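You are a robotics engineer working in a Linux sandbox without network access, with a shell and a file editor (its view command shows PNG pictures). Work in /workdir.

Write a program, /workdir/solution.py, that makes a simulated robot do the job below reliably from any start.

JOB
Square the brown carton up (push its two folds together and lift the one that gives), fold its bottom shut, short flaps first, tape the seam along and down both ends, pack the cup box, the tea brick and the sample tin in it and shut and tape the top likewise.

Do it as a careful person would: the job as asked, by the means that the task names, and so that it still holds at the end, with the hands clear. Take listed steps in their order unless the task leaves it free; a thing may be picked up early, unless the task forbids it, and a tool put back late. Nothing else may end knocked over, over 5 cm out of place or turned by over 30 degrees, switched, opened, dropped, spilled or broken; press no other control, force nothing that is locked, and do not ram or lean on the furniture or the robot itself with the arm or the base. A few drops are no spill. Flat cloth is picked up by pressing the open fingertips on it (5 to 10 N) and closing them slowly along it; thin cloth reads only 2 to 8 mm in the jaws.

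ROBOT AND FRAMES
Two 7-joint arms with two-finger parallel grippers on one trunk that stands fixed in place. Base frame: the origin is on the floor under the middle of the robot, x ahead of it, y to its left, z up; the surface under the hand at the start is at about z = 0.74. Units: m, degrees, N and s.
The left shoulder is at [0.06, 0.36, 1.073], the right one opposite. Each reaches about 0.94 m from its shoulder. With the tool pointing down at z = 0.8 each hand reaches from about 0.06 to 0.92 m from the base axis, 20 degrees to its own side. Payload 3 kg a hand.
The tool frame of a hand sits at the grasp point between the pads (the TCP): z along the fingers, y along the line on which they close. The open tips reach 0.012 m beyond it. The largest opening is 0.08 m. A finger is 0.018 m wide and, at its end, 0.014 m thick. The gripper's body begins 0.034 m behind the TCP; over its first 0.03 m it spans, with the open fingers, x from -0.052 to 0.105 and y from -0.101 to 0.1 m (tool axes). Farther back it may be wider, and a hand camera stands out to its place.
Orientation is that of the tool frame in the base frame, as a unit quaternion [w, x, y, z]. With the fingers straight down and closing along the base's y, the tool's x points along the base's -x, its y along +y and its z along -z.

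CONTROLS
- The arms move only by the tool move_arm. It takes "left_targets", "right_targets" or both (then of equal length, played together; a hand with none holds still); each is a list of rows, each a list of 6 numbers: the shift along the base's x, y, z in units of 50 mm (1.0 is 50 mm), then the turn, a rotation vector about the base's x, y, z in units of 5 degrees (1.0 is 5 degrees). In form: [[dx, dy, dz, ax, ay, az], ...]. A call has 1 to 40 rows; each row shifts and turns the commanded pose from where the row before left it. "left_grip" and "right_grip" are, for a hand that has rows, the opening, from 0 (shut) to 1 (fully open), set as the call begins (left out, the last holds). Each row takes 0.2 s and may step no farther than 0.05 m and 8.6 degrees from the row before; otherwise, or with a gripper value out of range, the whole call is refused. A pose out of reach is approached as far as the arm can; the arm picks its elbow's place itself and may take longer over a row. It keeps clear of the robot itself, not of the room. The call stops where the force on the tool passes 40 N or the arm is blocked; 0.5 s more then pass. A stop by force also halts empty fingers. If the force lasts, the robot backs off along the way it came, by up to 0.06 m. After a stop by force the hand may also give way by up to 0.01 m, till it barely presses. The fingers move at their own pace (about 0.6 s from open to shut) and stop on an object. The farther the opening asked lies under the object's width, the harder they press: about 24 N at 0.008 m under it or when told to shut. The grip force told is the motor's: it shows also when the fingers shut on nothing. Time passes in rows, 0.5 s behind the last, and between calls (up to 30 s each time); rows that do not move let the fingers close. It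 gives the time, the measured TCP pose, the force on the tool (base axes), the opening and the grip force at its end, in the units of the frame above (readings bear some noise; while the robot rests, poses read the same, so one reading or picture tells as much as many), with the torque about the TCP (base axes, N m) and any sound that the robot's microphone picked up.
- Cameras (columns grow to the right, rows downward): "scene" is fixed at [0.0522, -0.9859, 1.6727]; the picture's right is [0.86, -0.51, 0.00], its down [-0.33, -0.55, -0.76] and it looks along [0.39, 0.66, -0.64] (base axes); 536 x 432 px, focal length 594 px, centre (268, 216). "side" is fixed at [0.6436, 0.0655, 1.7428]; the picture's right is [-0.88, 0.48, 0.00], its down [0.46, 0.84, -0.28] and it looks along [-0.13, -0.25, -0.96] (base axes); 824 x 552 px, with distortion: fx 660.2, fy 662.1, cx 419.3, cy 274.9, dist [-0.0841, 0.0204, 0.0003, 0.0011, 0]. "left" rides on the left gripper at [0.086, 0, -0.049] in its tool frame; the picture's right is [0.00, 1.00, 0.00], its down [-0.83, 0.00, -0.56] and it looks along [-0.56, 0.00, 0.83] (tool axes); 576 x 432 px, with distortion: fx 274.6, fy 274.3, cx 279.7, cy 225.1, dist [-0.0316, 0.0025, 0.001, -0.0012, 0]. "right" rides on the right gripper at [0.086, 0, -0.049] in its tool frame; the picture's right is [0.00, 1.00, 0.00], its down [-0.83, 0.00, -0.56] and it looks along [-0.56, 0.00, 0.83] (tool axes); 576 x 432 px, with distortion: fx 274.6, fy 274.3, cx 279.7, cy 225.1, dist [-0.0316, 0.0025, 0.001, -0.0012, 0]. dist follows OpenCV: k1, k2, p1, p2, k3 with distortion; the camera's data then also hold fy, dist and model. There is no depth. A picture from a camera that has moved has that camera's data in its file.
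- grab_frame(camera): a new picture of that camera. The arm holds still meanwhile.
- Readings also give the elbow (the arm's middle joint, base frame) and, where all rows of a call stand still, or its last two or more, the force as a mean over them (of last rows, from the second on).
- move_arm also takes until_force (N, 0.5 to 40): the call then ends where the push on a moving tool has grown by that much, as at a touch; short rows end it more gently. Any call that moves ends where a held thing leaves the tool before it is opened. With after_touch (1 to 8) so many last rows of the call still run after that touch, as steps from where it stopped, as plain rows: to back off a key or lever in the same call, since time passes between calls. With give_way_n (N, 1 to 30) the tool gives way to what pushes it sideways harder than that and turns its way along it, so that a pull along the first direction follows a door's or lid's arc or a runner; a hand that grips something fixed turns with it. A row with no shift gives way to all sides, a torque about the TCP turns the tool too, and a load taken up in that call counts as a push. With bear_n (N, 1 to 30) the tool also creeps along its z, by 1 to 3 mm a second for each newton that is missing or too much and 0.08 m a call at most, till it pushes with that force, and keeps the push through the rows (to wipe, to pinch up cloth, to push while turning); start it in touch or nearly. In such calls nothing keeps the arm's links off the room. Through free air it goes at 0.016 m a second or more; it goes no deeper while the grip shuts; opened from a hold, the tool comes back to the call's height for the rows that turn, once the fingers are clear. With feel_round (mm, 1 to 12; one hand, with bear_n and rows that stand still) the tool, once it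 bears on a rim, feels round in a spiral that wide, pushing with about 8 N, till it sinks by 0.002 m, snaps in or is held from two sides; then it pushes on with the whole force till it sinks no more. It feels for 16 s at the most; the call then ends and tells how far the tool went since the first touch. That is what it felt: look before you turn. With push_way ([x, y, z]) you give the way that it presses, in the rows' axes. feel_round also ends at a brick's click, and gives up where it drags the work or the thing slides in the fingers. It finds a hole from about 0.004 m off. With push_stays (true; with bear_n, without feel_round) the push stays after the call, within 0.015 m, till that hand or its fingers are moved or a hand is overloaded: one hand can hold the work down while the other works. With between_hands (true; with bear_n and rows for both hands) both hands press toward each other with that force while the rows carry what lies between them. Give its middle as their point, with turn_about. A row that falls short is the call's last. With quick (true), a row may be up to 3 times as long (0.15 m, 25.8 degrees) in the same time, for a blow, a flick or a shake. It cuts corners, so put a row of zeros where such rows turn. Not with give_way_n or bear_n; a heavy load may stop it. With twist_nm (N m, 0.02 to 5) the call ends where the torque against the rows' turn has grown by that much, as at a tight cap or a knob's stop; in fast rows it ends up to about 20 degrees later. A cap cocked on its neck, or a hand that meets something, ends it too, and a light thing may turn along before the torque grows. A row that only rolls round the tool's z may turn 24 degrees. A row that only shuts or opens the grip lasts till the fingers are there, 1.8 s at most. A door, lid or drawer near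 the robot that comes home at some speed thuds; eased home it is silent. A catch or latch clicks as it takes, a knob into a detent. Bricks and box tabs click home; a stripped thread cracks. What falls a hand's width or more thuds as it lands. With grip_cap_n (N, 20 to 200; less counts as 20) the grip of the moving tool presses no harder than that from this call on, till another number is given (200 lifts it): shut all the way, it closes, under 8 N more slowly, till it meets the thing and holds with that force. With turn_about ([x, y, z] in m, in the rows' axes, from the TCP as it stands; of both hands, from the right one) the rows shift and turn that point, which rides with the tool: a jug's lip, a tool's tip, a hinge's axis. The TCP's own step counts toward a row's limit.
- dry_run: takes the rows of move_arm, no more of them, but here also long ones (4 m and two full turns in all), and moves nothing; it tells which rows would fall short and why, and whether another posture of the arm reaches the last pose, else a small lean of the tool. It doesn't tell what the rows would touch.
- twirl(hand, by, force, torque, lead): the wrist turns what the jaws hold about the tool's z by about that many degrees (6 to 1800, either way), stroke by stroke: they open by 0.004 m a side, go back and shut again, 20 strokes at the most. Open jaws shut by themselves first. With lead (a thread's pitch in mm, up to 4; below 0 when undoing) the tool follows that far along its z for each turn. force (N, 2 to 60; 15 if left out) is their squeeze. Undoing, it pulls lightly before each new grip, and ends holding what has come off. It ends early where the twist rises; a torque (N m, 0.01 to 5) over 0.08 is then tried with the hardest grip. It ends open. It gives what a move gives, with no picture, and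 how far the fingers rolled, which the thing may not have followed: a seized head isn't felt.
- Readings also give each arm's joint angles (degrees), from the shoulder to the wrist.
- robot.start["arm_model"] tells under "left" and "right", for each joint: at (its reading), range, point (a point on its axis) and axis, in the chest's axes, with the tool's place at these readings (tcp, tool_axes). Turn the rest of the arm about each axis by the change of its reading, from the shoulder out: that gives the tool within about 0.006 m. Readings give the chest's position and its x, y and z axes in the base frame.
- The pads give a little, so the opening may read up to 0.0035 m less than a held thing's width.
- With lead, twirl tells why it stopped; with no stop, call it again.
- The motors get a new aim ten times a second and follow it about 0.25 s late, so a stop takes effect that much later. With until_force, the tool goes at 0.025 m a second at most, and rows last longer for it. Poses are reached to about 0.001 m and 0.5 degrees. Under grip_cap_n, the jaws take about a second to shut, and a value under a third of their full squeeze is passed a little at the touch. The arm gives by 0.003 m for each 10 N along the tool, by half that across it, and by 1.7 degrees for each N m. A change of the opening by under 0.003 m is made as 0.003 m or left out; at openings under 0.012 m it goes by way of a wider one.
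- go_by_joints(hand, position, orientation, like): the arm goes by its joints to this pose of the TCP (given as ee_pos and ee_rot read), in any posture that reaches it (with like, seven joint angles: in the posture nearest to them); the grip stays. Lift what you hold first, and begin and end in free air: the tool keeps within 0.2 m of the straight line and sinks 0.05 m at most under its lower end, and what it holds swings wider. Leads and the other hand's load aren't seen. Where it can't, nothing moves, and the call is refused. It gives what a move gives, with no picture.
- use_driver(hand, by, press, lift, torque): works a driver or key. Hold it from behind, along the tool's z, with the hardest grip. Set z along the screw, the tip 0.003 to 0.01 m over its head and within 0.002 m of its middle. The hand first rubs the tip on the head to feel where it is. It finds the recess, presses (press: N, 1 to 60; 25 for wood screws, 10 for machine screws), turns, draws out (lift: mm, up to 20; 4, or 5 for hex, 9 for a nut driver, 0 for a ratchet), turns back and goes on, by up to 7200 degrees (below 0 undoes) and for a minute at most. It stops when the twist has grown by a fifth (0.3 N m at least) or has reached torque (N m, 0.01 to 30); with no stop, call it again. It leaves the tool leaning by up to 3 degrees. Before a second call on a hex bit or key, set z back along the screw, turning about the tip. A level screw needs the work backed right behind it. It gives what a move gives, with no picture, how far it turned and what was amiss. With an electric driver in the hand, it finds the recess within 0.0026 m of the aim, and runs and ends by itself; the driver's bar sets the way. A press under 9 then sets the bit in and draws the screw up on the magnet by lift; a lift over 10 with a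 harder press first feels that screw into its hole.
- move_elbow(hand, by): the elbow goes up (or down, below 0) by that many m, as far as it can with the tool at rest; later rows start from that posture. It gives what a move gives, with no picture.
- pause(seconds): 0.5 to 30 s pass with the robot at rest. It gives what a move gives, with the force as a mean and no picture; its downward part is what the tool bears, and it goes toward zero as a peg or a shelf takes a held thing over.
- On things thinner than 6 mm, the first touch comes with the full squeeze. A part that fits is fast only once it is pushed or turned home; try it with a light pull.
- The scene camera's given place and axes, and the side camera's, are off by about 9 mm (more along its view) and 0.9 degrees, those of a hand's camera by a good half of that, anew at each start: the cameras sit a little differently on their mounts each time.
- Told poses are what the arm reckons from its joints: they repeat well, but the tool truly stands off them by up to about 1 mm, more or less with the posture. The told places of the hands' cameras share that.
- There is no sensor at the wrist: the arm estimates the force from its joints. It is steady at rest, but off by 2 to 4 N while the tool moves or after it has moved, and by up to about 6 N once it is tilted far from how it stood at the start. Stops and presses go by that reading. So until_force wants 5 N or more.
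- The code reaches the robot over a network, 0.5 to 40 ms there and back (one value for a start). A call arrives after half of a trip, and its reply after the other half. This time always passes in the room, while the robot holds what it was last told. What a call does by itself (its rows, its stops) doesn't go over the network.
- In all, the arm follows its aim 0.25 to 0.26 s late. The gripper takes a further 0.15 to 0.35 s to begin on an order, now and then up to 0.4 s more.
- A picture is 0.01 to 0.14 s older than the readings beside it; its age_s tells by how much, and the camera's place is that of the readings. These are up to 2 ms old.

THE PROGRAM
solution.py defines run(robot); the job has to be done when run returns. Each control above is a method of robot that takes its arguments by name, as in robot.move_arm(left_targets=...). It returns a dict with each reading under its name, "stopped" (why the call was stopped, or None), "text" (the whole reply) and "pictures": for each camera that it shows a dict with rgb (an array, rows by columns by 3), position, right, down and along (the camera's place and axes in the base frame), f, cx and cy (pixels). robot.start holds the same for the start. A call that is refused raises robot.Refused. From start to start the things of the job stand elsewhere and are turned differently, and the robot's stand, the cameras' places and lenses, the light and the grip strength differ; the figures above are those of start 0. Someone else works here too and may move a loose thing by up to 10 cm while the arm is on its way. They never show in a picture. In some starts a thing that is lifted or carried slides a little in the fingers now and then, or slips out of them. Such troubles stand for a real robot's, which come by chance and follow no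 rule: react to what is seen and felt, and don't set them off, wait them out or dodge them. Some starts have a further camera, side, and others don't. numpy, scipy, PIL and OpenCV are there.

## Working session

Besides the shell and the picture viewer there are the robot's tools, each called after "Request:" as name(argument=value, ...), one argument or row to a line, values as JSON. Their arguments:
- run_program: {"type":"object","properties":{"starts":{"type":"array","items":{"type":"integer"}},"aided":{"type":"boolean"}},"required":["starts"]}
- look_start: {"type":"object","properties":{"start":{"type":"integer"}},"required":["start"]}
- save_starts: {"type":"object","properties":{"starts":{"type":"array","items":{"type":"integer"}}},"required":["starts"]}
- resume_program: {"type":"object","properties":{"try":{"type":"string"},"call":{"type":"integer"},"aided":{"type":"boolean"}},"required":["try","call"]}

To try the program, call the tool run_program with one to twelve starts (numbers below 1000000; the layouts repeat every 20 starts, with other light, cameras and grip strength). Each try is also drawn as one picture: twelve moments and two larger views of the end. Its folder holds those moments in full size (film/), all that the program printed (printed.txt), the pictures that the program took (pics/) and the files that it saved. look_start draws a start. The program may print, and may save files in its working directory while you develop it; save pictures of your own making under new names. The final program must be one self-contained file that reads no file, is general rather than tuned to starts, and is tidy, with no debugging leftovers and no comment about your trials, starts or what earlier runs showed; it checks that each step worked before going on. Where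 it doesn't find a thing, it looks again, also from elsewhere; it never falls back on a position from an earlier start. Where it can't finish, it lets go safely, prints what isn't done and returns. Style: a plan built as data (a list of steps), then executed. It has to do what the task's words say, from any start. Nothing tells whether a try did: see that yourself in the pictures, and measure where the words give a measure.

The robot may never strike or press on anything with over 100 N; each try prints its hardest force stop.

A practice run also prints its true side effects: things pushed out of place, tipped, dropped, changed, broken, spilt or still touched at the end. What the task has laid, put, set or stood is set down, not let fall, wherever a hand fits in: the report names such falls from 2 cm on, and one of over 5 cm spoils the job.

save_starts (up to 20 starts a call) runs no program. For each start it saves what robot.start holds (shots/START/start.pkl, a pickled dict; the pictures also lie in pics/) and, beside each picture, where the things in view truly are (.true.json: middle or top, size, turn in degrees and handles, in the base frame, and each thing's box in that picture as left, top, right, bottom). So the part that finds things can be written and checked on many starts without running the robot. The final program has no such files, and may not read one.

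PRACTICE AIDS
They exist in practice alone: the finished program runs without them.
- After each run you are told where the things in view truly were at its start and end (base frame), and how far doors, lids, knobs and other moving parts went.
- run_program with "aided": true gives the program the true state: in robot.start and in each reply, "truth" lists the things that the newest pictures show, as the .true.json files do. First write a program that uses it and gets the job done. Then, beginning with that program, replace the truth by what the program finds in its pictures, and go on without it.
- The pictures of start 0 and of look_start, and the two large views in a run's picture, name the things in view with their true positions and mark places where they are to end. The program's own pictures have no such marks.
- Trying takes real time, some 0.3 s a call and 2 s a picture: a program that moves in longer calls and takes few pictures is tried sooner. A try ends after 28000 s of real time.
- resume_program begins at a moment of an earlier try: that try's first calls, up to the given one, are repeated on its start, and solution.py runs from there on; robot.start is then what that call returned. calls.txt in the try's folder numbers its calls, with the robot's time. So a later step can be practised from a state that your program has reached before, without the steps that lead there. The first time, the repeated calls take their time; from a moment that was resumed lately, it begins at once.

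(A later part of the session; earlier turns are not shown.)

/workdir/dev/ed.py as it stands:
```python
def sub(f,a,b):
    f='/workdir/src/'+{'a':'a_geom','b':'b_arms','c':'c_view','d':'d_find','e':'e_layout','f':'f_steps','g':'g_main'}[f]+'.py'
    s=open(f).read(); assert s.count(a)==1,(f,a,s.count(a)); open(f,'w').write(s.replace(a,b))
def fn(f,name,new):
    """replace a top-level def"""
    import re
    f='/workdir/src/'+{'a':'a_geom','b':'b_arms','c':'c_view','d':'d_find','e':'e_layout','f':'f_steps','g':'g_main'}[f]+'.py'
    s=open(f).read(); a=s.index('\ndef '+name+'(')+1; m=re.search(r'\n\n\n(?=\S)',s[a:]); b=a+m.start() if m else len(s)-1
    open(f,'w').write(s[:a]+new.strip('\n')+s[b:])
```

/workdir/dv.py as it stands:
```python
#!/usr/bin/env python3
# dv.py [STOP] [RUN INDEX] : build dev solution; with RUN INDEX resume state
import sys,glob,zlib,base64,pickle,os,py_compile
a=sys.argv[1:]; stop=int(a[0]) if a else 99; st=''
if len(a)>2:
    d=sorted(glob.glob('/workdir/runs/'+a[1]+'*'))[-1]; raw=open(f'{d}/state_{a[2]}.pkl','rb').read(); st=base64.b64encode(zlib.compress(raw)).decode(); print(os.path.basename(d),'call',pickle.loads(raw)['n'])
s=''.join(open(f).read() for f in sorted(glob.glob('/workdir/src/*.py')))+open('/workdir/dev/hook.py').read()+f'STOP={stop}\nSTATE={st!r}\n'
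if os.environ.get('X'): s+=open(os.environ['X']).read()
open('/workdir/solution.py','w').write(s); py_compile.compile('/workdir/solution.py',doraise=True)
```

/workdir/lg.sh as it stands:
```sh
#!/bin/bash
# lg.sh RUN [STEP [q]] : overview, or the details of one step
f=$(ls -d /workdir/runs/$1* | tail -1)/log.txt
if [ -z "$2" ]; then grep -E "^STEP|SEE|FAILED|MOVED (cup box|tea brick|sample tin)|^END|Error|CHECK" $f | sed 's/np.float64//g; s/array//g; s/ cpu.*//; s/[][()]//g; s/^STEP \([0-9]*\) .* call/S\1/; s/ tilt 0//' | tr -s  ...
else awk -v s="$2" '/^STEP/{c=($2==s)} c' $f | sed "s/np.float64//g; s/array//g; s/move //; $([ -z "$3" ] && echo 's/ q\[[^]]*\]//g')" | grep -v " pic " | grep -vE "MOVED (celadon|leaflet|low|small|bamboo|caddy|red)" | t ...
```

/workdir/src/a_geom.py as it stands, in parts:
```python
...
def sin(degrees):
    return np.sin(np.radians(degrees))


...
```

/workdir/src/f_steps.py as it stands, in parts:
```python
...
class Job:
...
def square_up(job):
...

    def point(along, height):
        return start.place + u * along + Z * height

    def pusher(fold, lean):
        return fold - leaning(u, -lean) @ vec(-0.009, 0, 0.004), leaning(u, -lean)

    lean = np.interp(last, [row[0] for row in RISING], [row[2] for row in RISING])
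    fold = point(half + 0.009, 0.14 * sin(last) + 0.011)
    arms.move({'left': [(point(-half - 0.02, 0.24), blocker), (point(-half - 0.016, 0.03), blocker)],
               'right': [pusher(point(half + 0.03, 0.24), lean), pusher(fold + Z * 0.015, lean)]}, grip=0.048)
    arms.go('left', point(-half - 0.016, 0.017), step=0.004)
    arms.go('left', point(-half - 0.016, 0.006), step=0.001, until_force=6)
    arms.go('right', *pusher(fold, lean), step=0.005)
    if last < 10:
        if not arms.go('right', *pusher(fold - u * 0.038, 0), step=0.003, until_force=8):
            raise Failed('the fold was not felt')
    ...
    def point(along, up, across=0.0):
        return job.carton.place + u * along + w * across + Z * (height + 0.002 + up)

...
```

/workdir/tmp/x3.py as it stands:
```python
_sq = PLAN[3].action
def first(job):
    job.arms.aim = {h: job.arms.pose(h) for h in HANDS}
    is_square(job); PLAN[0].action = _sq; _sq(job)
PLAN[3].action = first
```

Request:
resume_program(
  try="054_start28",
  call=49,
  aided=true,
)

```text
start 28: the program ran to its end; ended at 230 s after 99 calls; force stops 1, the hardest at 40 N; side effects: none; picture: runs/056_start28/film.png
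truly, at the start (base frame, m): brown carton middle [0.483, 0.077, 0.742], turned -83.0 degrees; cup box middle [0.354, 0.256, 0.762], turned 41.0 degrees; brown carton inside top [0.434, 0.07, 0.813], turned -83.0 degrees; tea brick middle [0.471, 0.273, 0.753], turned 115.0 degrees; sample tin middle [0.657, 0.276, 0.762], turned -41.0 degrees; leaflet middle [0.825, -0.081, 0.873], turned -81.0 degrees; brown carton back top flap middle [0.591, -0.05, 0.751], turned to 0.0 degrees (shut 90.0, open 0.0); brown carton right top flap middle [0.591, -0.081, 0.744], turned to -0.0 degrees (shut 90.0, open 0.0); brown carton back wall middle [0.501, -0.062, 0.751], turned to 178.0 degrees (shut 90.0, open 0.0); brown carton front top flap middle [0.573, 0.089, 0.742], turned to 0.0 degrees (shut 90.0, open 0.0); brown carton right wall middle [0.505, -0.092, 0.744], turned to 2.0 degrees (shut 90.0, open 0.0); brown carton left top flap middle [0.566, 0.118, 0.748], turned to 0.0 degrees (shut 90.0, open 0.0); celadon cup middle [0.445, 0.47, 0.755], turned 90.0 degrees; small caddy middle [0.523, 0.415, 0.765], turned 90.0 degrees; caddy stopper middle [0.523, 0.49, 0.751], turned 90.0 degrees; brown carton left wall middle [0.479, 0.107, 0.748], turned to 2.0 degrees (shut 90.0, open 0.0)
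truly, at the end (base frame, m): brown carton middle [0.43, -0.068, 0.866], turned -90.0 degrees; cup box middle [0.354, 0.256, 0.762], turned 41.0 degrees; brown carton inside top [0.502, -0.068, 0.916], turned -90.0 degrees; tea brick middle [0.471, 0.273, 0.753], turned 115.0 degrees; sample tin middle [0.657, 0.276, 0.762], turned -41.0 degrees; brown carton left bottom flap middle [0.501, -0.002, 0.918], turned to 90.8 degrees (shut 90.0, open 0.0); brown carton right bottom flap middle [0.503, -0.135, 0.918], turned to 90.5 degrees (shut 90.0, open 0.0); brown carton back bottom flap middle [0.574, -0.069, 0.958], turned to -0.1 degrees (shut 90.0, open 0.0); brown carton front bottom flap middle [0.43, -0.068, 0.958], turned to 0.2 degrees (shut 90.0, open 0.0); brown carton left wall middle [0.501, 0.033, 0.866], turned to 89.2 degrees (shut 90.0, open 0.0); brown carton right wall middle [0.502, -0.17, 0.866], turned to 89.2 degrees (shut 90.0, open 0.0); brown carton back wall middle [0.574, -0.069, 0.866], turned to 90.8 degrees (shut 90.0, open 0.0); brown carton left top flap middle [0.501, 0.033, 0.779], turned to 0.0 degrees (shut 90.0, open 0.0); brown carton right top flap middle [0.502, -0.17, 0.779], turned to -0.0 degrees (shut 90.0, open 0.0); red tape gun middle [0.477, -0.407, 0.769], turned 0.0 degrees; brown carton back top flap middle [0.573, -0.069, 0.775], turned to 0.8 degrees (shut 90.0, open 0.0)
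truly, parts that move: brown carton back top flap turns from 90 (shut) to 0 (open) degrees: 0 at the start, -0.1 to 1.6 on the way, 0.8 at the end; brown carton right top flap turns from 90 (shut) to 0 (open) degrees: -0 at the start, -0 to -0 on the way, -0 at the end; brown carton back wall turns from 90 (shut) to 0 (open) degrees: 178 at the start, 45 to 178 on the way, 90.8 at the end; brown carton front top flap turns from 90 (shut) to 0 (open) degrees: 0 at the start, 0 to 0.8 on the way, 0.6 at the end; brown carton right wall turns from 90 (shut) to 0 (open) degrees: 2 at the start, 2 to 135 on the way, 89.2 at the end; brown carton left top flap turns from 90 (shut) to 0 (open) degrees: 0 at the start, 0 to 0 on the way, 0 at the end; brown carton left wall turns from 90 (shut) to 0 (open) degrees: 2 at the start, 2 to 135 on the way, 89.2 at the end; brown carton left bottom flap turns from 90 (shut) to 0 (open) degrees: 0 at the start, 0 to 150 on the way, 90.8 at the end
All steps are done.
```

```bash
cd /workdir && ./lg.sh 056 | cut -c1-200; ./lg.sh 056 3 | cut -c1-140
```

```text
S3 24 t=67 | SEE carton 0.495 -0.113 -88.8 q0.80 21. err 1.7, 3. , 0.2 rw=19 | SEE carton 0.493 -0.082 -87.8 q0.98 err 1.5, -0.1, 0.2 rw=5 | FAILED check | SEE carton 0.493 -0.082 -87.8 q0.98 err 1.8,
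S4 104 t=184 | SEE carton 0.503 -0.068 -90.4 q0.91 3. 1. -1. -1. -1. err 1.1, -1.2, -0.1 rw=87
S5 113 t=202 | SEE carton 0.503 -0.070 -89.8 q0.87 0. 1. -0. err 2. , -1.1, -0.1 lbf=90 rbf=90 rw=89 |END call 123 None lbf=90 rbf=90 rw=89
STEP 3 square the carton up call 24 t=67
 .25 68s l[0.525 0.083 1.173] F[-1 0 1] g80 r[ 0.525 -0.304 1.174] F[-1 0 0] g80 rw=19 
 locate card 0.4949 -0.1130 -88.8 q0.80 [21.]
 SEE carton 0.495 -0.113 -88.8 q0.80 [21.] err (([1.7, 3. ]), (0.2)) rw=19 cpu 1.9
 .28 72s l[0.49 0.067 0.77 ] F[0 0 0] g48 r[ 0.499 -0.296 0.822] F[0 1 2] g48 
 .29 74s l[0.491 0.067 0.757] F[-1 0 0] g48 
 .30 76s l[0.491 0.067 0.753] F[0 0 0] g48 row 8 (left hand): the force on the tool changed by as much 
 .31 77s r[ 0.499 -0.296 0.807] F[-1 -2 1] g48 
 .32 79s l[0.491 0.061 0.753] F[ 1 1 -1] g48 r[ 0.498 -0.281 0.807] F[0 1 0] g48 
 .33 81s l[0.491 0.063 0.753] F[ 1 1 -1] g48 r[ 0.497 -0.267 0.838] F[-1 -1 -1] g48 
 .34 82s l[0.491 0.064 0.753] F[ 1 1 -1] g48 r[ 0.497 -0.25 0.859] F[ 0 1 -1] g48 
 .35 85s l[0.491 0.063 0.753] F[ 1 1 -1] g48 r[ 0.497 -0.23 0.876] F[-1 -1 -3] g48 
 .36 87s l[0.491 0.064 0.753] F[ 1 1 -1] g48 r[ 0.497 -0.215 0.885] F[-2 -1 -3] g48 
 .37 88s l[0.491 0.063 0.753] F[ 1 0 -1] g48 r[ 0.497 -0.202 0.891] F[-1 -2 -3] g48 
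 .38 90s l[0.49 0.072 0.753] F[ 1 -1 -1] g48 
 .39 91s l[0.49 0.08 0.758] F[0 0 0] g48 r[ 0.497 -0.189 0.894] F[-1 -1 -3] g48 
 .40 92s l[0.49 0.088 0.763] F[ 1 -1 0] g48 r[ 0.497 -0.177 0.894] F[ 0 0 -3] g48 
 .41 93s l[0.49 0.096 0.769] F[1 0 0] g48 r[ 0.497 -0.166 0.894] F[ 0 -1 -2] g48 
 .42 94s l[0.49 0.103 0.773] F[1 0 0] g48 r[ 0.496 -0.154 0.894] F[ 0 -1 -2] g48 
 .43 97s l[0.486 0.264 1.052] F[0 0 0] g48 
 .44 98s r[ 0.495 -0.141 0.874] F[0 0 0] g48 
 .45 99s r[ 0.495 -0.129 0.852] F[ 0 -1 -3] g48 
 .46 101s r[ 0.495 -0.117 0.829] F[-1 -1 -1] g48 
 .47 102s r[ 0.494 -0.106 0.808] F[ 0 -2 -2] g48 
 .48 103s r[ 0.494 -0.094 0.785] F[-1 0 -1] g48 rw=9 
 .49 105s r[ 0.494 -0.082 0.767] F[ 0 -4 6] g48 rw=2 
 .50 106s r[ 0.495 -0.071 0.767] F[ 0 -8 14] g48 
 .51 107s r[ 0.495 -0.059 0.767] F[ -3 -10 16] g48 
 .52 109s r[ 0.494 -0.046 0.767] F[-1 -7 14] g48 
 .53 112s r[ 0.494 -0.121 0.802] F[-2 0 -3] g48 rw=5 
 .54 113s r[ 0.494 -0.141 0.881] F[ 0 -1 -3] g48 
 .55 115s l[0.52 0.123 1.173] F[0 1 0] g80 r[ 0.518 -0.264 1.168] F[ 1 -1 -2] g80 
 .56 117s go_b l[0.521 0.122 1.173] F[1 1 0] g80 
 locate card 0.4930 -0.0820 -87.8 q0.98 []
 SEE carton 0.493 -0.082 -87.8 q0.98 [] err (([ 1.5, -0.1]), (0.2)) rw=5 cpu 1.6
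 FAILED check
 .59 119s l[0.519 0.111 1.172] F[1 0 1] g80 r[ 0.519 -0.275 1.173] F[ 1 1 -1] g80 
 locate card 0.4933 -0.0820 -87.8 q0.98 []
 SEE carton 0.493 -0.082 -87.8 q0.98 [] err (([ 1.8, -0. ]), (0.2)) rw=5 cpu 0.5
 .62 122s r[ 0.494 -0.112 0.901] F[0 0 0] g80 
 .63 123s r[ 0.495 -0.112 0.773] F[ 1 -1 1] g80 
 .64 125s r[ 0.495 -0.112 0.764] F[-1 -1 0] g80 row 7 (right hand): the force on the tool changed by as muc rw=2 
 .65 127s r[ 0.5 -0.143 0.764] F[-1 2 7] g80 
 .66 128s r[ 0.499 -0.145 0.841] F[ 0 -2 -1] g80 rw=5 
 .67 130s l[0.527 0.077 1.172] F[1 0 0] g80 r[ 0.526 -0.308 1.173] F[ 0 -1 0] g80 
 locate card 0.4991 -0.1133 -89.8 q0.97 []
 SEE carton 0.499 -0.113 -89.8 q0.97 [] err (([ 1.1, -0.3]), (0.2)) rw=5 cpu 0.5
 .70 134s l[0.498 0.072 0.769] F[0 0 1] g48 r[ 0.499 -0.301 0.776] F[1 0 2] g48 
 .71 135s l[0.498 0.072 0.756] F[0 0 1] g48 
 .72 137s l[0.499 0.073 0.753] F[0 0 2] g48 row 7 (left hand): the force on the tool changed by as much 
 .73 138s r[ 0.499 -0.302 0.76 ] F[ 0 -1 0] g48 
 .74 140s r[ 0.499 -0.283 0.761] F[-1 -1 -1] g48 row 9 (right hand): the force on the tool changed by as muc 
 .75 142s l[0.499 0.075 0.753] F[-4 31 8] g48 r[ 0.499 -0.283 0.76 ] F[ -2 -30 1] g48 
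 .76 142s l[0.499 0.075 0.753] F[-4 31 7] g48 r[ 0.499 -0.281 0.776] F[ 0 -29 3] g48 rw=11 
 .77 144s l[0.499 0.075 0.753] F[-2 18 4] g48 r[ 0.5 -0.277 0.793] F[ -2 -16 4] g48 rw=19 
 .78 144s l[0.499 0.075 0.753] F[-1 9 2] g48 r[ 0.499 -0.272 0.808] F[ 1 -12 3] g48 rw=26 
 .79 146s l[0.499 0.075 0.753] F[0 6 1] g48 r[ 0.499 -0.258 0.83 ] F[-2 -6 0] g48 rw=36 
 .80 147s l[0.499 0.075 0.753] F[0 5 1] g48 r[ 0.499 -0.241 0.851] F[-1 -6 1] g48 rw=46 
 .81 150s l[0.499 0.075 0.753] F[0 5 1] g48 r[ 0.499 -0.222 0.867] F[ 0 -8 0] g48 rw=56 
 .82 152s l[0.5 0.078 0.754] F[-2 12 4] g48 r[ 0.499 -0.209 0.876] F[ 0 -12 -1] g48 rw=62 
 .83 154s l[0.5 0.081 0.756] F[-3 19 8] g48 r[ 0.499 -0.199 0.882] F[ -1 -16 4] g48 rw=68 
 .84 155s l[0.501 0.084 0.757] F[ 0 8 10] g48 
 .85 156s l[0.5 0.092 0.76 ] F[0 5 4] g48 r[ 0.499 -0.183 0.887] F[-1 -9 5] g48 rw=74 
 .86 157s l[0.499 0.099 0.763] F[ 1 3 -2] g48 r[ 0.499 -0.169 0.89 ] F[ 0 -8 13] g48 rw=80 
 .87 158s l[0.499 0.106 0.768] F[0 1 0] g48 r[ 0.499 -0.156 0.891] F[-1 -6 16] g48 rw=86 
 .88 159s l[0.499 0.115 0.773] F[ 0 2 -2] g48 r[ 0.5 -0.143 0.889] F[ 0 -3 9] g48 rw=92 
 .89 162s l[0.498 0.274 1.054] F[0 0 0] g48 
 .90 164s r[ 0.499 -0.13 0.884] F[-4 -1 10] g48 rw=98 
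 .91 165s r[ 0.499 -0.117 0.881] F[-1 -2 11] g48 rw=103 
 .92 166s r[ 0.499 -0.105 0.878] F[-3 1 12] g48 rw=108 
 .93 168s r[ 0.499 -0.093 0.874] F[-1 2 8] g48 rw=114 
 .94 169s r[ 0.499 -0.081 0.868] F[-1 2 7] g48 rw=119 
 .95 170s r[ 0.499 -0.069 0.861] F[-1 2 7] g48 rw=125 
 .96 172s r[ 0.499 -0.06 0.849] F[-1 -4 0] g48 rw=132 
 .97 173s r[ 0.501 -0.049 0.844] F[-2 -9 17] g48 rw=135 
 .98 174s r[ 0.501 -0.037 0.844] F[-3 -8 15] g48 
 .99 178s r[ 0.499 -0.111 0.878] F[-2 0 -1] g48 rw=108 
 .100 179s r[ 0.499 -0.132 0.959] F[-2 -1 -3] g48 rw=88 
 .101 182s l[0.525 0.13 1.173] F[0 0 0] g80 r[ 0.523 -0.257 1.167] F[-1 0 -1] g80 
 .102 184s go_b r[ 0.523 -0.257 1.167] F[ 0 -1 -1] g80 
 locate card 0.4992 -0.0374 -90.2 q0.82 [90.]
 SEE carton 0.499 -0.037 -90.2 q0.82 [90.] err (([ 1.2, 68.6]), (-0.2)) rw=88 cpu 1.8
```

```bash
cd /workdir && python3 - <<'E'
exec(open('/workdir/dev/ed.py').read())
sub('f',"fold = point(half + 0.009, 0.14 * sin(last) + 0.011)","fold = point(half + 0.009, max(0.14 * sin(last), 0.016))")
E
X=tmp/x3.py ./dv.py 4 054_start28 3
```

```text
054_start28 call 24
```

Request:
resume_program(
  try="054_start28",
  call=49,
  aided=true,
)

```text
start 28: the program ran to its end; ended at 120 s after 35 calls; force stops 0; side effects: none; picture: runs/057_start28/film.png
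truly, at the start (base frame, m): brown carton middle [0.483, 0.077, 0.742], turned -83.0 degrees; cup box middle [0.354, 0.256, 0.762], turned 41.0 degrees; brown carton inside top [0.434, 0.07, 0.813], turned -83.0 degrees; tea brick middle [0.471, 0.273, 0.753], turned 115.0 degrees; sample tin middle [0.657, 0.276, 0.762], turned -41.0 degrees; leaflet middle [0.825, -0.081, 0.873], turned -81.0 degrees; brown carton back top flap middle [0.591, -0.05, 0.751], turned to 0.0 degrees (shut 90.0, open 0.0); brown carton right top flap middle [0.591, -0.081, 0.744], turned to -0.0 degrees (shut 90.0, open 0.0); brown carton back wall middle [0.501, -0.062, 0.751], turned to 178.0 degrees (shut 90.0, open 0.0); brown carton front top flap middle [0.573, 0.089, 0.742], turned to 0.0 degrees (shut 90.0, open 0.0); brown carton right wall middle [0.505, -0.092, 0.744], turned to 2.0 degrees (shut 90.0, open 0.0); brown carton left top flap middle [0.566, 0.118, 0.748], turned to 0.0 degrees (shut 90.0, open 0.0); celadon cup middle [0.445, 0.47, 0.755], turned 90.0 degrees; small caddy middle [0.523, 0.415, 0.765], turned 90.0 degrees; caddy stopper middle [0.523, 0.49, 0.751], turned 90.0 degrees; brown carton left wall middle [0.479, 0.107, 0.748], turned to 2.0 degrees (shut 90.0, open 0.0)
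truly, at the end (base frame, m): brown carton middle [0.492, -0.046, 0.742], turned -89.0 degrees; cup box middle [0.354, 0.256, 0.762], turned 41.0 degrees; tea brick middle [0.471, 0.273, 0.753], turned 115.0 degrees; sample tin middle [0.657, 0.276, 0.762], turned -41.0 degrees; brown carton back wall middle [0.492, -0.053, 0.885], turned to 92.9 degrees (shut 90.0, open 0.0); brown carton back top flap middle [0.583, -0.051, 0.885], turned to 0.0 degrees (shut 90.0, open 0.0); brown carton back bottom flap middle [0.4, -0.055, 0.885], turned to 0.0 degrees (shut 90.0, open 0.0); brown carton left wall middle [0.489, 0.053, 0.814], turned to 87.1 degrees (shut 90.0, open 0.0); brown carton left top flap middle [0.577, 0.054, 0.814], turned to 0.0 degrees (shut 90.0, open 0.0); brown carton right wall middle [0.494, -0.151, 0.814], turned to 87.1 degrees (shut 90.0, open 0.0); brown carton right top flap middle [0.581, -0.149, 0.813], turned to -0.0 degrees (shut 90.0, open 0.0); brown carton left bottom flap middle [0.402, 0.051, 0.814], turned to 0.0 degrees (shut 90.0, open 0.0); brown carton right bottom flap middle [0.407, -0.153, 0.813], turned to -0.0 degrees (shut 90.0, open 0.0); red tape gun middle [0.477, -0.407, 0.769], turned 0.0 degrees
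truly, parts that move: brown carton back top flap turns from 90 (shut) to 0 (open) degrees: 0 at the start, 0 to 0 on the way, 0 at the end; brown carton right top flap turns from 90 (shut) to 0 (open) degrees: -0 at the start, -0 to -0 on the way, -0 at the end; brown carton back wall turns from 90 (shut) to 0 (open) degrees: 178 at the start, 45 to 178 on the way, 92.9 at the end; brown carton front top flap turns from 90 (shut) to 0 (open) degrees: 0 at the start, 0 to 0.2 on the way, 0.2 at the end; brown carton right wall turns from 90 (shut) to 0 (open) degrees: 2 at the start, 2 to 135 on the way, 87.1 at the end; brown carton left top flap turns from 90 (shut) to 0 (open) degrees: 0 at the start, 0 to 0 on the way, 0 at the end; brown carton left wall turns from 90 (shut) to 0 (open) degrees: 2 at the start, 2 to 135 on the way, 87.1 at the end; brown carton back bottom flap turns from 90 (shut) to 0 (open) degrees: -0 at the start, -0 to -0 on the way, 0 at the end
All steps are done.
```

```bash
cd /workdir && ./lg.sh 057 3 | cut -c1-140 | sed -n '6,20p;30,40p'; ./dv.py
```

```text
 .29 74s l[0.491 0.068 0.757] F[1 0 0] g48 
 .30 76s l[0.491 0.068 0.753] F[1 0 1] g48 row 6 (left hand): the force on the tool changed by as much 
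 .31 77s r[ 0.499 -0.296 0.796] F[0 0 0] g48 
 .32 79s l[0.491 0.066 0.753] F[ 2 12 2] g48 r[ 0.499 -0.285 0.797] F[ -1 -14 3] g48 
 .33 80s l[0.491 0.067 0.753] F[2 8 2] g48 r[ 0.498 -0.269 0.828] F[ 0 -7 3] g48 rw=33 
 .34 82s l[0.491 0.067 0.753] F[1 8 1] g48 r[ 0.498 -0.252 0.849] F[ -1 -11 4] g48 rw=44 
 .35 84s l[0.491 0.067 0.753] F[0 8 2] g48 r[ 0.498 -0.233 0.867] F[ 0 -10 6] g48 rw=54 
 .36 86s l[0.491 0.068 0.754] F[ 0 13 3] g48 r[ 0.498 -0.22 0.875] F[ -2 -15 4] g48 rw=60 
 .37 88s l[0.492 0.072 0.755] F[-2 22 6] g48 r[ 0.498 -0.208 0.881] F[ -1 -20 7] g48 rw=65 
 .38 89s l[0.492 0.075 0.756] F[1 9 9] g48 
 .39 90s l[0.492 0.083 0.759] F[2 6 5] g48 r[ 0.497 -0.193 0.887] F[ -2 -12 12] g48 rw=72 
 .40 92s l[0.49 0.09 0.762] F[1 4 0] g48 r[ 0.498 -0.179 0.89 ] F[ -4 -11 20] g48 rw=78 
 .41 93s l[0.49 0.097 0.768] F[ 0 2 -1] g48 r[ 0.497 -0.165 0.893] F[ -4 -10 26] g48 rw=83 
 .42 94s l[0.49 0.105 0.773] F[ 1 0 -1] g48 r[ 0.497 -0.151 0.894] F[-5 -5 25] g48 rw=89 
 .43 97s l[0.486 0.265 1.053] F[1 0 0] g48 
 .53 112s r[ 0.494 -0.12 0.88 ] F[-2 -1 -2] g48 rw=108 
 .54 113s r[ 0.494 -0.14 0.959] F[ 0 -1 -3] g48 rw=87 
 .55 116s l[0.519 0.122 1.173] F[0 1 0] g80 r[ 0.518 -0.261 1.167] F[ 1 -1 -2] g80 
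 .56 118s go_b l[0.52 0.122 1.173] F[0 0 0] g80 
 .57 120s go_b r[ 0.518 -0.261 1.167] F[ 0 0 -1] g80 
 locate card 0.4916 -0.0498 -88.5 q0.87 [88.]
 SEE carton 0.492 -0.050 -88.5 q0.87 [88.] err (([-1.6, 66.2]), (0.5)) rw=87 cpu 1.8
END call 59 None rw=87
```

Request:
run_program(
  starts=[26,28,31,21],
  aided=true,
)

```text
start 26: the program ran to its end; ended at 615 s after 315 calls; force stops 0; side effects: cup box was let fall 2 cm into its place; sample tin was let fall 4 cm into its place; picture: runs/058_start26/film.png
truly, at the start (base frame, m): brown carton middle [0.387, -0.196, 0.742], turned -69.0 degrees; cup box middle [0.391, 0.145, 0.762], turned -85.0 degrees; brown carton inside top [0.341, -0.214, 0.813], turned -69.0 degrees; tea brick middle [0.484, 0.025, 0.753], turned 131.0 degrees; sample tin middle [0.585, 0.166, 0.762], turned -101.0 degrees; brown carton back wall middle [0.437, -0.327, 0.751], turned to 178.0 degrees (shut 90.0, open 0.0); brown carton back top flap middle [0.523, -0.293, 0.751], turned to 0.0 degrees (shut 90.0, open 0.0); leaflet middle [0.804, 0.23, 0.873], turned -90.0 degrees; brown carton back bottom flap middle [0.352, -0.36, 0.751], turned to 0.0 degrees (shut 90.0, open 0.0); brown carton left wall middle [0.376, -0.168, 0.748], turned to 2.0 degrees (shut 90.0, open 0.0); brown carton front top flap middle [0.472, -0.163, 0.742], turned to 0.0 degrees (shut 90.0, open 0.0); celadon strainer middle [0.555, 0.295, 0.752], turned 90.0 degrees; brown carton left top flap middle [0.457, -0.136, 0.748], turned to 0.0 degrees (shut 90.0, open 0.0); small caddy middle [0.473, 0.265, 0.765], turned 90.0 degrees; brown carton front bottom flap middle [0.302, -0.229, 0.742], turned to 0.0 degrees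 (shut 90.0, open 0.0); brown carton left bottom flap middle [0.294, -0.2, 0.748], turned to 0.0 degrees (shut 90.0, open 0.0)
truly, at the end (base frame, m): brown carton middle [0.464, -0.132, 0.797], turned 173.0 degrees; cup box middle [0.505, -0.067, 0.769], turned -7.0 degrees; brown carton inside top [0.473, -0.061, 0.748], turned 173.0 degrees; tea brick middle [0.651, 0.223, 0.753], turned -179.0 degrees; sample tin middle [0.413, -0.057, 0.769], turned 163.0 degrees; brown carton back top flap middle [0.478, 0.041, 0.873], turned to -56.5 degrees (shut 90.0, open 0.0); brown carton front top flap middle [0.461, -0.162, 0.873], turned to -56.1 degrees (shut 90.0, open 0.0); brown carton left top flap middle [0.535, -0.07, 0.851], turned to 87.3 degrees (shut 90.0, open 0.0); brown carton right top flap middle [0.404, -0.051, 0.851], turned to 87.0 degrees (shut 90.0, open 0.0); brown carton back wall middle [0.475, 0.011, 0.797], turned to 92.7 degrees (shut 90.0, open 0.0); brown carton left wall middle [0.571, -0.072, 0.797], turned to 87.3 degrees (shut 90.0, open 0.0)
truly, parts that move: brown carton back wall turns from 90 (shut) to 0 (open) degrees: 178 at the start, 45 to 178 on the way, 92.7 at the end; brown carton back top flap turns from 90 (shut) to 0 (open) degrees: 0 at the start, -97.4 to 1.3 on the way, -56.5 at the end; brown carton back bottom flap turns from 90 (shut) to 0 (open) degrees: 0 at the start, -0.1 to 90.3 on the way, 90 at the end; brown carton left wall turns from 90 (shut) to 0 (open) degrees: 2 at the start, 2 to 135 on the way, 87.3 at the end; brown carton front top flap turns from 90 (shut) to 0 (open) degrees: 0 at the start, -97.1 to 1.6 on the way, -56.1 at the end; brown carton left top flap turns from 90 (shut) to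 0 (open) degrees: 0 at the start, 0 to 144.2 on the way, 87.3 at the end; brown carton front bottom flap turns from 90 (shut) to 0 (open) degrees: 0 at the start, 0 to 90.3 on the way, 90 at the end; brown carton left bottom flap turns from 90 (shut) to 0 (open) degrees: 0 at the start, 0 to 149.7 on the way, 89.7 at the end
pack the cup box: the left hand fell short of its aim
pack the tea brick: the tea brick slipped out of the fingers
pack the sample tin: the left hand fell short of its aim
Not done: fold the short top flaps; fold the long top flaps; set it for taping the top; tape the top

start 28: the program ran to its end; ended at 888 s after 404 calls; force stops 0; side effects: none; picture: runs/058_start28/film.png
truly, at the start (base frame, m): brown carton middle [0.483, 0.077, 0.742], turned -83.0 degrees; cup box middle [0.354, 0.256, 0.762], turned 41.0 degrees; brown carton inside top [0.434, 0.07, 0.813], turned -83.0 degrees; tea brick middle [0.471, 0.273, 0.753], turned 115.0 degrees; sample tin middle [0.657, 0.276, 0.762], turned -41.0 degrees; leaflet middle [0.825, -0.081, 0.873], turned -81.0 degrees; brown carton back top flap middle [0.591, -0.05, 0.751], turned to 0.0 degrees (shut 90.0, open 0.0); brown carton right top flap middle [0.591, -0.081, 0.744], turned to -0.0 degrees (shut 90.0, open 0.0); brown carton back wall middle [0.501, -0.062, 0.751], turned to 178.0 degrees (shut 90.0, open 0.0); brown carton front top flap middle [0.573, 0.089, 0.742], turned to 0.0 degrees (shut 90.0, open 0.0); brown carton right wall middle [0.505, -0.092, 0.744], turned to 2.0 degrees (shut 90.0, open 0.0); brown carton left top flap middle [0.566, 0.118, 0.748], turned to 0.0 degrees (shut 90.0, open 0.0); celadon cup middle [0.445, 0.47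, 0.755], turned 90.0 degrees; small caddy middle [0.523, 0.415, 0.765], turned 90.0 degrees; caddy stopper middle [0.523, 0.49, 0.751], turned 90.0 degrees; brown carton left wall middle [0.479, 0.107, 0.748], turned to 2.0 degrees (shut 90.0, open 0.0)
truly, at the end (base frame, m): brown carton middle [0.521, -0.098, 0.866], turned 29.0 degrees; cup box middle [0.354, 0.256, 0.762], turned 41.0 degrees; brown carton inside top [0.486, -0.036, 0.916], turned 29.0 degrees; tea brick middle [0.471, 0.273, 0.753], turned 115.0 degrees; sample tin middle [0.657, 0.276, 0.762], turned -41.0 degrees; brown carton left bottom flap middle [0.432, -0.067, 0.918], turned to 90.0 degrees (shut 90.0, open 0.0); brown carton right bottom flap middle [0.546, 0.0, 0.918], turned to 90.1 degrees (shut 90.0, open 0.0); brown carton back bottom flap middle [0.474, -0.001, 0.922], turned to 90.3 degrees (shut 90.0, open 0.0); brown carton front bottom flap middle [0.504, -0.067, 0.922], turned to 90.3 degrees (shut 90.0, open 0.0); brown carton left wall middle [0.4, -0.083, 0.866], turned to 87.2 degrees (shut 90.0, open 0.0); brown carton right wall middle [0.578, 0.015, 0.866], turned to 87.2 degrees (shut 90.0, open 0.0); brown carton back wall middle [0.457, 0.03, 0.866], turned to 92.8 degrees (shut 90.0, open 0.0); brown carton left top flap middle [0.4, -0.083, 0.779], turned to 0.0 degrees (shut 90.0, open 0.0); brown carton right top flap middle [0.578, 0.015, 0.779], turned to -0.0 degrees (shut 90.0, open 0.0)
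truly, parts that move: brown carton back top flap turns from 90 (shut) to 0 (open) degrees: 0 at the start, -1 to 0.8 on the way, -0.4 at the end; brown carton right top flap turns from 90 (shut) to 0 (open) degrees: -0 at the start, -0 to -0 on the way, -0 at the end; brown carton back wall turns from 90 (shut) to 0 (open) degrees: 178 at the start, 45 to 178 on the way, 92.8 at the end; brown carton front top flap turns from 90 (shut) to 0 (open) degrees: 0 at the start, 0 to 2 on the way, 1.2 at the end; brown carton right wall turns from 90 (shut) to 0 (open) degrees: 2 at the start, 2 to 135 on the way, 87.2 at the end; brown carton left top flap turns from 90 (shut) to 0 (open) degrees: 0 at the start, 0 to 0 on the way, 0 at the end; brown carton left wall turns from 90 (shut) to 0 (open) degrees: 2 at the start, 2 to 135 on the way, 87.2 at the end; brown carton left bottom flap turns from 90 (shut) to 0 (open) degrees: 0 at the start, 0 to 149.1 on the way, 90 at the end
Not done: tape the bottom; set it straight; roll it onto its end; roll it upright; open its top wide; pack the cup box; pack the tea brick; pack the sample tin; fold the short top flaps; fold the long top flaps; set it for taping the top; tape the top

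start 31: the program ran to its end; ended at 610 s after 316 calls; force stops 0; side effects: cup box was let fall 3 cm into its place; sample tin was let fall 3 cm into its place; picture: runs/058_start31/film.png
truly, at the start (base frame, m): brown carton middle [0.501, -0.207, 0.742], turned -127.0 degrees; cup box middle [0.354, 0.072, 0.762], turned 87.0 degrees; brown carton inside top [0.461, -0.177, 0.813], turned -127.0 degrees; tea brick middle [0.503, -0.024, 0.753], turned 109.0 degrees; sample tin middle [0.626, -0.018, 0.762], turned 88.0 degrees; small caddy middle [0.473, 0.215, 0.765], turned 90.0 degrees; celadon strainer middle [0.555, 0.245, 0.752], turned 90.0 degrees; caddy stopper middle [0.473, 0.29, 0.751], turned 90.0 degrees; brown carton back top flap middle [0.489, -0.374, 0.751], turned to 0.0 degrees (shut 90.0, open 0.0); bamboo scoop middle [0.623, 0.29, 0.747], turned -90.0 degrees; brown carton right top flap middle [0.468, -0.395, 0.744], turned to -0.0 degrees (shut 90.0, open 0.0); celadon pitcher middle [0.555, 0.34, 0.766], turned -90.0 degrees; leaflet middle [0.804, 0.18, 0.873], turned -90.0 degrees; celadon cup middle [0.395, 0.27, 0.755], turned 90.0 degrees; brown carton back wall middle [0.416, -0.319, 0.751], turned to 178.0 degrees (shut 90.0, open 0.0); leaflet middle [0.762, -0.331, 0.873], turned -88.0 degrees
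truly, at the end (base frame, m): brown carton middle [0.471, -0.198, 0.797], turned 173.0 degrees; cup box middle [0.506, -0.132, 0.769], turned 173.0 degrees; brown carton inside top [0.48, -0.127, 0.748], turned 173.0 degrees; tea brick middle [0.471, -0.113, 0.801], turned 84.0 degrees; sample tin middle [0.418, -0.12, 0.769], turned -15.0 degrees; brown carton back top flap middle [0.487, -0.025, 0.873], turned to -56.3 degrees (shut 90.0, open 0.0); brown carton front top flap middle [0.467, -0.228, 0.873], turned to -56.6 degrees (shut 90.0, open 0.0); brown carton left top flap middle [0.542, -0.136, 0.851], turned to 87.4 degrees (shut 90.0, open 0.0); brown carton right top flap middle [0.411, -0.117, 0.851], turned to 87.0 degrees (shut 90.0, open 0.0); brown carton back wall middle [0.483, -0.055, 0.797], turned to 92.7 degrees (shut 90.0, open 0.0); brown carton left wall middle [0.578, -0.139, 0.797], turned to 87.3 degrees (shut 90.0, open 0.0)
truly, parts that move: brown carton back top flap turns from 90 (shut) to 0 (open) degrees: 0 at the start, -97.5 to 1.3 on the way, -56.3 at the end; brown carton right top flap turns from 90 (shut) to 0 (open) degrees: -0 at the start, -3.1 to 143.6 on the way, 87 at the end; brown carton back wall turns from 90 (shut) to 0 (open) degrees: 178 at the start, 45 to 178 on the way, 92.7 at the end; brown carton right wall turns from 90 (shut) to 0 (open) degrees: 2 at the start, 2 to 135 on the way, 87.3 at the end; brown carton back bottom flap turns from 90 (shut) to 0 (open) degrees: 0 at the start, -0.8 to 90.4 on the way, 90 at the end; brown carton front bottom flap turns from 90 (shut) to 0 (open) degrees: 0 at the start, 0 to 90.3 on the way, 90 at the end; brown carton right bottom flap turns from 90 (shut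) to 0 (open) degrees: -0 at the start, -0 to 149.9 on the way, 89.7 at the end; brown carton left bottom flap turns from 90 (shut) to 0 (open) degrees: 0 at the start, 0 to 149.5 on the way, 89.7 at the end
pack the cup box: the left hand fell short of its aim
pack the sample tin: the left hand fell short of its aim
Not done: fold the short top flaps; fold the long top flaps; set it for taping the top; tape the top

start 21: the program ran to its end; ended at 720 s after 347 calls; force stops 0; side effects: cup box was let fall 4 cm into its place; sample tin was let fall 4 cm into its place; picture: runs/058_start21/film.png
truly, at the start (base frame, m): brown carton middle [0.546, -0.034, 0.742], turned -115.0 degrees; cup box middle [0.459, 0.288, 0.762], turned 7.0 degrees; brown carton inside top [0.501, -0.014, 0.813], turned -115.0 degrees; tea brick middle [0.612, 0.246, 0.753], turned 105.0 degrees; sample tin middle [0.501, 0.175, 0.762], turned 63.0 degrees; brown carton back top flap middle [0.571, -0.2, 0.751], turned to 0.0 degrees (shut 90.0, open 0.0); brown carton front top flap middle [0.629, -0.073, 0.742], turned to 0.0 degrees (shut 90.0, open 0.0); brown carton left top flap middle [0.638, -0.044, 0.748], turned to 0.0 degrees (shut 90.0, open 0.0); brown carton back wall middle [0.488, -0.161, 0.751], turned to 178.0 degrees (shut 90.0, open 0.0); brown carton left wall middle [0.559, -0.007, 0.748], turned to 2.0 degrees (shut 90.0, open 0.0); brown carton right top flap middle [0.554, -0.225, 0.744], turned to -0.0 degrees (shut 90.0, open 0.0); brown carton right wall middle [0.475, -0.189, 0.744], turned to 2.0 degrees (shut 90.0, open 0.0); brown carton back bottom flap middle [0.405, -0.123, 0.751], turned to 0.0 degrees (shut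 90.0, open 0.0); brown carton left bottom flap middle [0.479, 0.03, 0.748], turned to 0.0 degrees (shut 90.0, open 0.0); brown carton front bottom flap middle [0.463, 0.004, 0.742], turned to 0.0 degrees (shut 90.0, open 0.0); small caddy middle [0.573, 0.415, 0.765], turned 90.0 degrees
truly, at the end (base frame, m): brown carton middle [0.524, -0.095, 0.797], turned -153.0 degrees; cup box middle [0.517, -0.024, 0.769], turned -153.0 degrees; brown carton inside top [0.492, -0.031, 0.748], turned -153.0 degrees; tea brick middle [0.484, -0.033, 0.802], turned 118.0 degrees; sample tin middle [0.44, -0.061, 0.769], turned -90.0 degrees; brown carton left top flap middle [0.549, -0.004, 0.849], turned to 90.0 degrees (shut 90.0, open 0.0); brown carton right top flap middle [0.429, -0.061, 0.849], turned to 90.0 degrees (shut 90.0, open 0.0); brown carton back top flap middle [0.47, -0.002, 0.853], turned to 90.3 degrees (shut 90.0, open 0.0); brown carton front top flap middle [0.508, -0.063, 0.853], turned to 90.3 degrees (shut 90.0, open 0.0); brown carton left wall middle [0.58, 0.014, 0.797], turned to 87.3 degrees (shut 90.0, open 0.0); brown carton right wall middle [0.398, -0.078, 0.797], turned to 87.3 degrees (shut 90.0, open 0.0); brown carton back wall middle [0.454, 0.03, 0.797], turned to 92.7 degrees (shut 90.0, open 0.0); brown carton left bottom flap middle [0.549, -0.004, 0.745], turned to 89.7 degrees (shut 90.0, open 0.0); brown carton back bottom flap middle [0.47, -0.002, 0.742], turned to 90.0 degrees (shut 90.0, open 0.0); brown carton front bottom flap middle [0.508, -0.063, 0.742], turned to 90.0 degrees (shut 90.0, open 0.0); red tape gun middle [0.556, -0.386, 0.769], turned -11.0 degrees
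truly, parts that move: brown carton back top flap turns from 90 (shut) to 0 (open) degrees: 0 at the start, -99.4 to 90.3 on the way, 90.3 at the end; brown carton front top flap turns from 90 (shut) to 0 (open) degrees: 0 at the start, -97.2 to 90.3 on the way, 90.3 at the end; brown carton left top flap turns from 90 (shut) to 0 (open) degrees: 0 at the start, -1.5 to 144.2 on the way, 90 at the end; brown carton back wall turns from 90 (shut) to 0 (open) degrees: 178 at the start, 45 to 178 on the way, 92.7 at the end; brown carton left wall turns from 90 (shut) to 0 (open) degrees: 2 at the start, 2 to 135 on the way, 87.3 at the end; brown carton right top flap turns from 90 (shut) to 0 (open) degrees: -0 at the start, -3.2 to 143.6 on the way, 90 at the end; brown carton right wall turns from 90 (shut) to 0 (open) degrees: 2 at the start, 2 to 135 on the way, 87.3 at the end; brown carton back bottom flap turns from 90 (shut) to 0 (open) degrees: 0 at the start, -1.4 to 90.4 on the way, 90 at the end
pack the cup box: the left hand fell short of its aim
pack the sample tin: the left hand fell short of its aim
All steps are done.
```

```bash
cd /workdir; for s in 26 28 31 21; do echo == $s; grep -E "CHECK|FAILED|Error" runs/058_start$s/log.txt | cut -c1-150; done
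```

```text
== 26
  CHECK handle 20.8
  CHECK tape 69 69 70 70 70 69 70 69 68 69 69 69 70 71 71 70 53 39 24 17 15 15 16 17 17 16 14 6 1 0
  CHECK tape 65 66 64 68 66 69 68 68 68 68 69 69 69 69 71 72 68 49 68 55 51 47 45 42 43 38 36 23 5 0
  FAILED the left hand fell short of its aim
  CHECK cup box 47.724804
  FAILED the tea brick slipped out of the fingers
  CHECK tea brick 79.887276
  FAILED the left hand fell short of its aim
  CHECK sample tin 13.150186
  FAILED check
  FAILED check
  FAILED check
== 28
  CHECK handle 21.0
  CHECK tape 68 69 68 70 68 69 69 69 69 68 67 69 68 68 68 70 66 33 28 2 0 0 0 1 0 0 1 1 0 0
  FAILED check
  CHECK handle 20.4
  CHECK tape 69 69 69 69 70 70 68 68 68 68 66 68 67 68 71 71 67 34 25 1 0 0 0 0 0 0 0 0 0 -1
  FAILED check
  CHECK handle 20.4
  CHECK tape 68 68 69 68 68 69 68 68 67 68 67 68 68 69 68 70 64 31 24 1 0 0 0 0 0 -1 0 2 0 0
  FAILED check
  CHECK handle 21.0
  CHECK tape 67 68 69 69 68 67 68 69 67 68 67 67 68 67 68 69 65 33 24 1 0 0 0 0 0 1 -1 0 1 0
  FAILED check
  CHECK handle 20.6
  CHECK tape 69 67 70 69 68 68 68 67 68 67 69 69 68 69 69 71 66 35 27 1 0 0 0 0 0 1 0 0 0 0
  FAILED check
  CHECK handle 20.6
  CHECK tape 68 68 69 69 69 69 68 68 66 68 67 68 67 68 68 70 65 32 21 1 0 0 0 0 0 0 0 1 1 0
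  FAILED check
  CHECK handle 21.0
  CHECK tape 69 69 69 68 70 69 69 68 70 69 70 69 69 69 68 71 63 32 21 -1 0 -1 -1 -1 0 0 0 0 0 0
  FAILED check
== 31
  CHECK handle 19.8
  CHECK tape 70 70 71 70 70 70 70 70 70 69 71 69 70 70 70 72 62 41 35 21 18 17 17 18 18 16 16 9 2 0
  CHECK tape 66 68 68 67 67 68 68 67 70 69 71 71 71 72 72 69 47 62 53 47 43 39 37 37 33 30 18 2 0 1
  FAILED the left hand fell short of its aim
  CHECK cup box 47.39091
  CHECK tea brick 122.75399
  FAILED the left hand fell short of its aim
  CHECK sample tin 10.273969
  FAILED check
  FAILED check
  FAILED check
== 21
  CHECK handle 20.0
  CHECK tape 69 69 69 69 68 68 70 67 66 67 68 68 69 68 68 70 66 39 38 24 20 20 20 19 19 20 20 17 7 0
  CHECK tape 64 64 66 66 67 67 67 68 67 68 69 67 68 67 69 63 41 74 78 77 76 74 74 73 71 67 37 6 0 0
  FAILED the left hand fell short of its aim
  CHECK cup box 48.59875
  CHECK tea brick 148.40128
  FAILED the left hand fell short of its aim
  CHECK sample tin 8.964139
  FAILED check
  FAILED check
  CHECK handle 20.4
  CHECK tape 68 67 67 68 67 68 68 66 69 67 68 67 66 68 66 69 61 40 38 31 30 28 29 26 26 26 30 33 35 33
  CHECK tape 64 64 66 66 67 68 68 68 69 68 68 69 68 68 68 67 50 69 80 77 72 71 69 65 63 55 36 29 28 27
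```

```bash
cd /workdir && ./lg.sh 058_start28 9 | sed -n 12,36p | cut -c1-120; ./lg.sh 058_start21 9 | sed -n 16,23p | cut -c1-120;  ./lg.sh 058_start31 9 | sed -n 16,23p | cut -c1-120
```

```text
 .114 204s r[ 0.568 -0.238 1.19 ] F[ 4 3 -1] g22 GUN[ 2 0 -1] tilt91/90 G21
 .115 208s l[ 0.43 -0.064 0.999] F[ 1 -1 0] g76 
 .116 209s l[ 0.429 -0.065 0.96 ] F[0 0 4] g76 bbf=56 fbf=52 
 .117 211s l[ 0.43 -0.064 0.936] F[ 0 0 11] g47 bbf=90 fbf=90 
 .118 214s r[0.662 0.06 1.143] F[4 2 0] g22 GUN[2 1 0] tilt91/90 G21
 CHECK handle 21.0
 .120 215s r[0.656 0.056 1.052] F[2 3 0] g22 GUN[ 2 0 -1] tilt91/90 G21
 .121 216s r[0.645 0.05 1.042] F[ 5 6 -1] g22 GUN[ 2 2 -1] tilt91/90 G21
 .122 223s r[0.635 0.045 1.117] F[ 2 4 -3] g22 GUN[ 3 1 -1] tilt91/90 G21
 .123 225s r[0.605 0.028 1.147] F[ 4 3 -1] g22 GUN[ 3 1 -1] tilt91/90 G21
 .124 230s r[0.606 0.028 1.125] F[3 4 6] g22 rip GUN[ 3 1 -1] tilt91/90 G21
 .125 231s r[0.59 0.022 1.125] F[ 5 5 14] g22 GUN[ 3 1 -1] tilt91/90 G21
 .126 233s l[0.456 0.177 1.094] F[0 0 1] g48 
 .127 242s r[ 0.395 -0.082 1.081] F[4 4 5] g22 rip, rip, rip, rip GUN[ 2 2 -1] tilt90/89 G22
 .128 248s r[ 0.255 -0.156 1.03 ] F[3 3 3] g22 rip, rip, rip, rip GUN[2 2 0] tilt90/89 G21
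 .129 250s l[ 0.549 -0.001 0.984] F[0 0 1] g68 
 .130 252s l[ 0.55 -0.003 0.935] F[-3 -1 16] g68 
 .131 253s r[ 0.231 -0.168 1.013] F[ 3 3 -1] g22 GUN[3 1 0] tilt90/90 G21
 .132 259s r[ 0.252 -0.157 0.958] F[-2 0 0] g25 rip, rip, rip GUN[ 6 -7 -2] tilt89/90 G21
 .133 263s r[ 0.252 -0.156 0.997] F[ 4 3 -2] g25 GUN[ 6 -7 -2] tilt90/89 G21
 .134 264s r[ 0.259 -0.152 1.131] F[4 3 0] g25 snap GUN[ 6 -7 -2] tilt90/89 G21
 .135 266s r[ 0.406 -0.357 1.191] F[ 2 4 -2] g25 GUN[ 6 -6 -2] tilt90/89 G21
 .136 268s l[ 0.55 -0.002 1.095] F[ 1 1 -1] g68 
 .137 271s r[ 0.464 -0.444 0.911] F[ 3 2 -2] g25 GUN[ 6 -6 -2] tilt67/67 G21
 .138 274s r[ 0.434 -0.424 0.799] F[0 0 1] g22 GUN[ 4 1 -9] tilt9/0 G21
 .132 233s r[0.666 0.059 1.143] F[-2 1 -6] g22 GUN[ 0 1 -1] tilt90/90 G42
 CHECK handle 20.0
 .134 235s r[0.658 0.055 1.052] F[-4 1 -5] g22 GUN[-1 1 -1] tilt90/90 G42
 .135 236s r[0.647 0.049 1.042] F[ 0 4 -5] g22 GUN[-1 1 -1] tilt90/89 G43
 .136 242s r[0.642 0.046 1.117] F[-3 0 -4] g22 rip, rip GUN[ 0 1 -1] tilt90/89 G42
 .137 245s r[0.606 0.028 1.148] F[-1 1 -6] g22 GUN[ 0 1 -1] tilt90/90 G42
 .138 250s r[0.606 0.028 1.122] F[-2 2 1] g22 rip GUN[-1 1 -1] tilt90/90 G42
 .139 251s r[0.591 0.02 1.122] F[0 4 5] g22 GUN[ 0 1 -1] tilt90/89 G42
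 .157 267s r[0.641 0.058 1.143] F[-3 -2 0] g22 GUN[-1 1 0] tilt90/90 G40
 CHECK handle 19.8
 .159 268s r[0.634 0.054 1.053] F[-4 -2 0] g22 GUN[-1 1 0] tilt90/90 G40
 .160 270s r[0.623 0.049 1.044] F[-1 0 -1] g22 GUN[-1 1 -1] tilt90/89 G40
 .161 276s r[0.613 0.044 1.118] F[-3 -2 -1] g22 rip, rip GUN[0 1 0] tilt90/89 G40
 .162 278s r[0.583 0.028 1.147] F[-3 -2 0] g22 GUN[0 1 0] tilt90/90 G40
 .163 283s r[0.583 0.028 1.122] F[-2 -3 7] g22 GUN[0 0 0] tilt90/90 G40
 .164 284s r[0.566 0.022 1.123] F[-2 -1 10] g22 GUN[0 1 0] tilt90/90 G41
```

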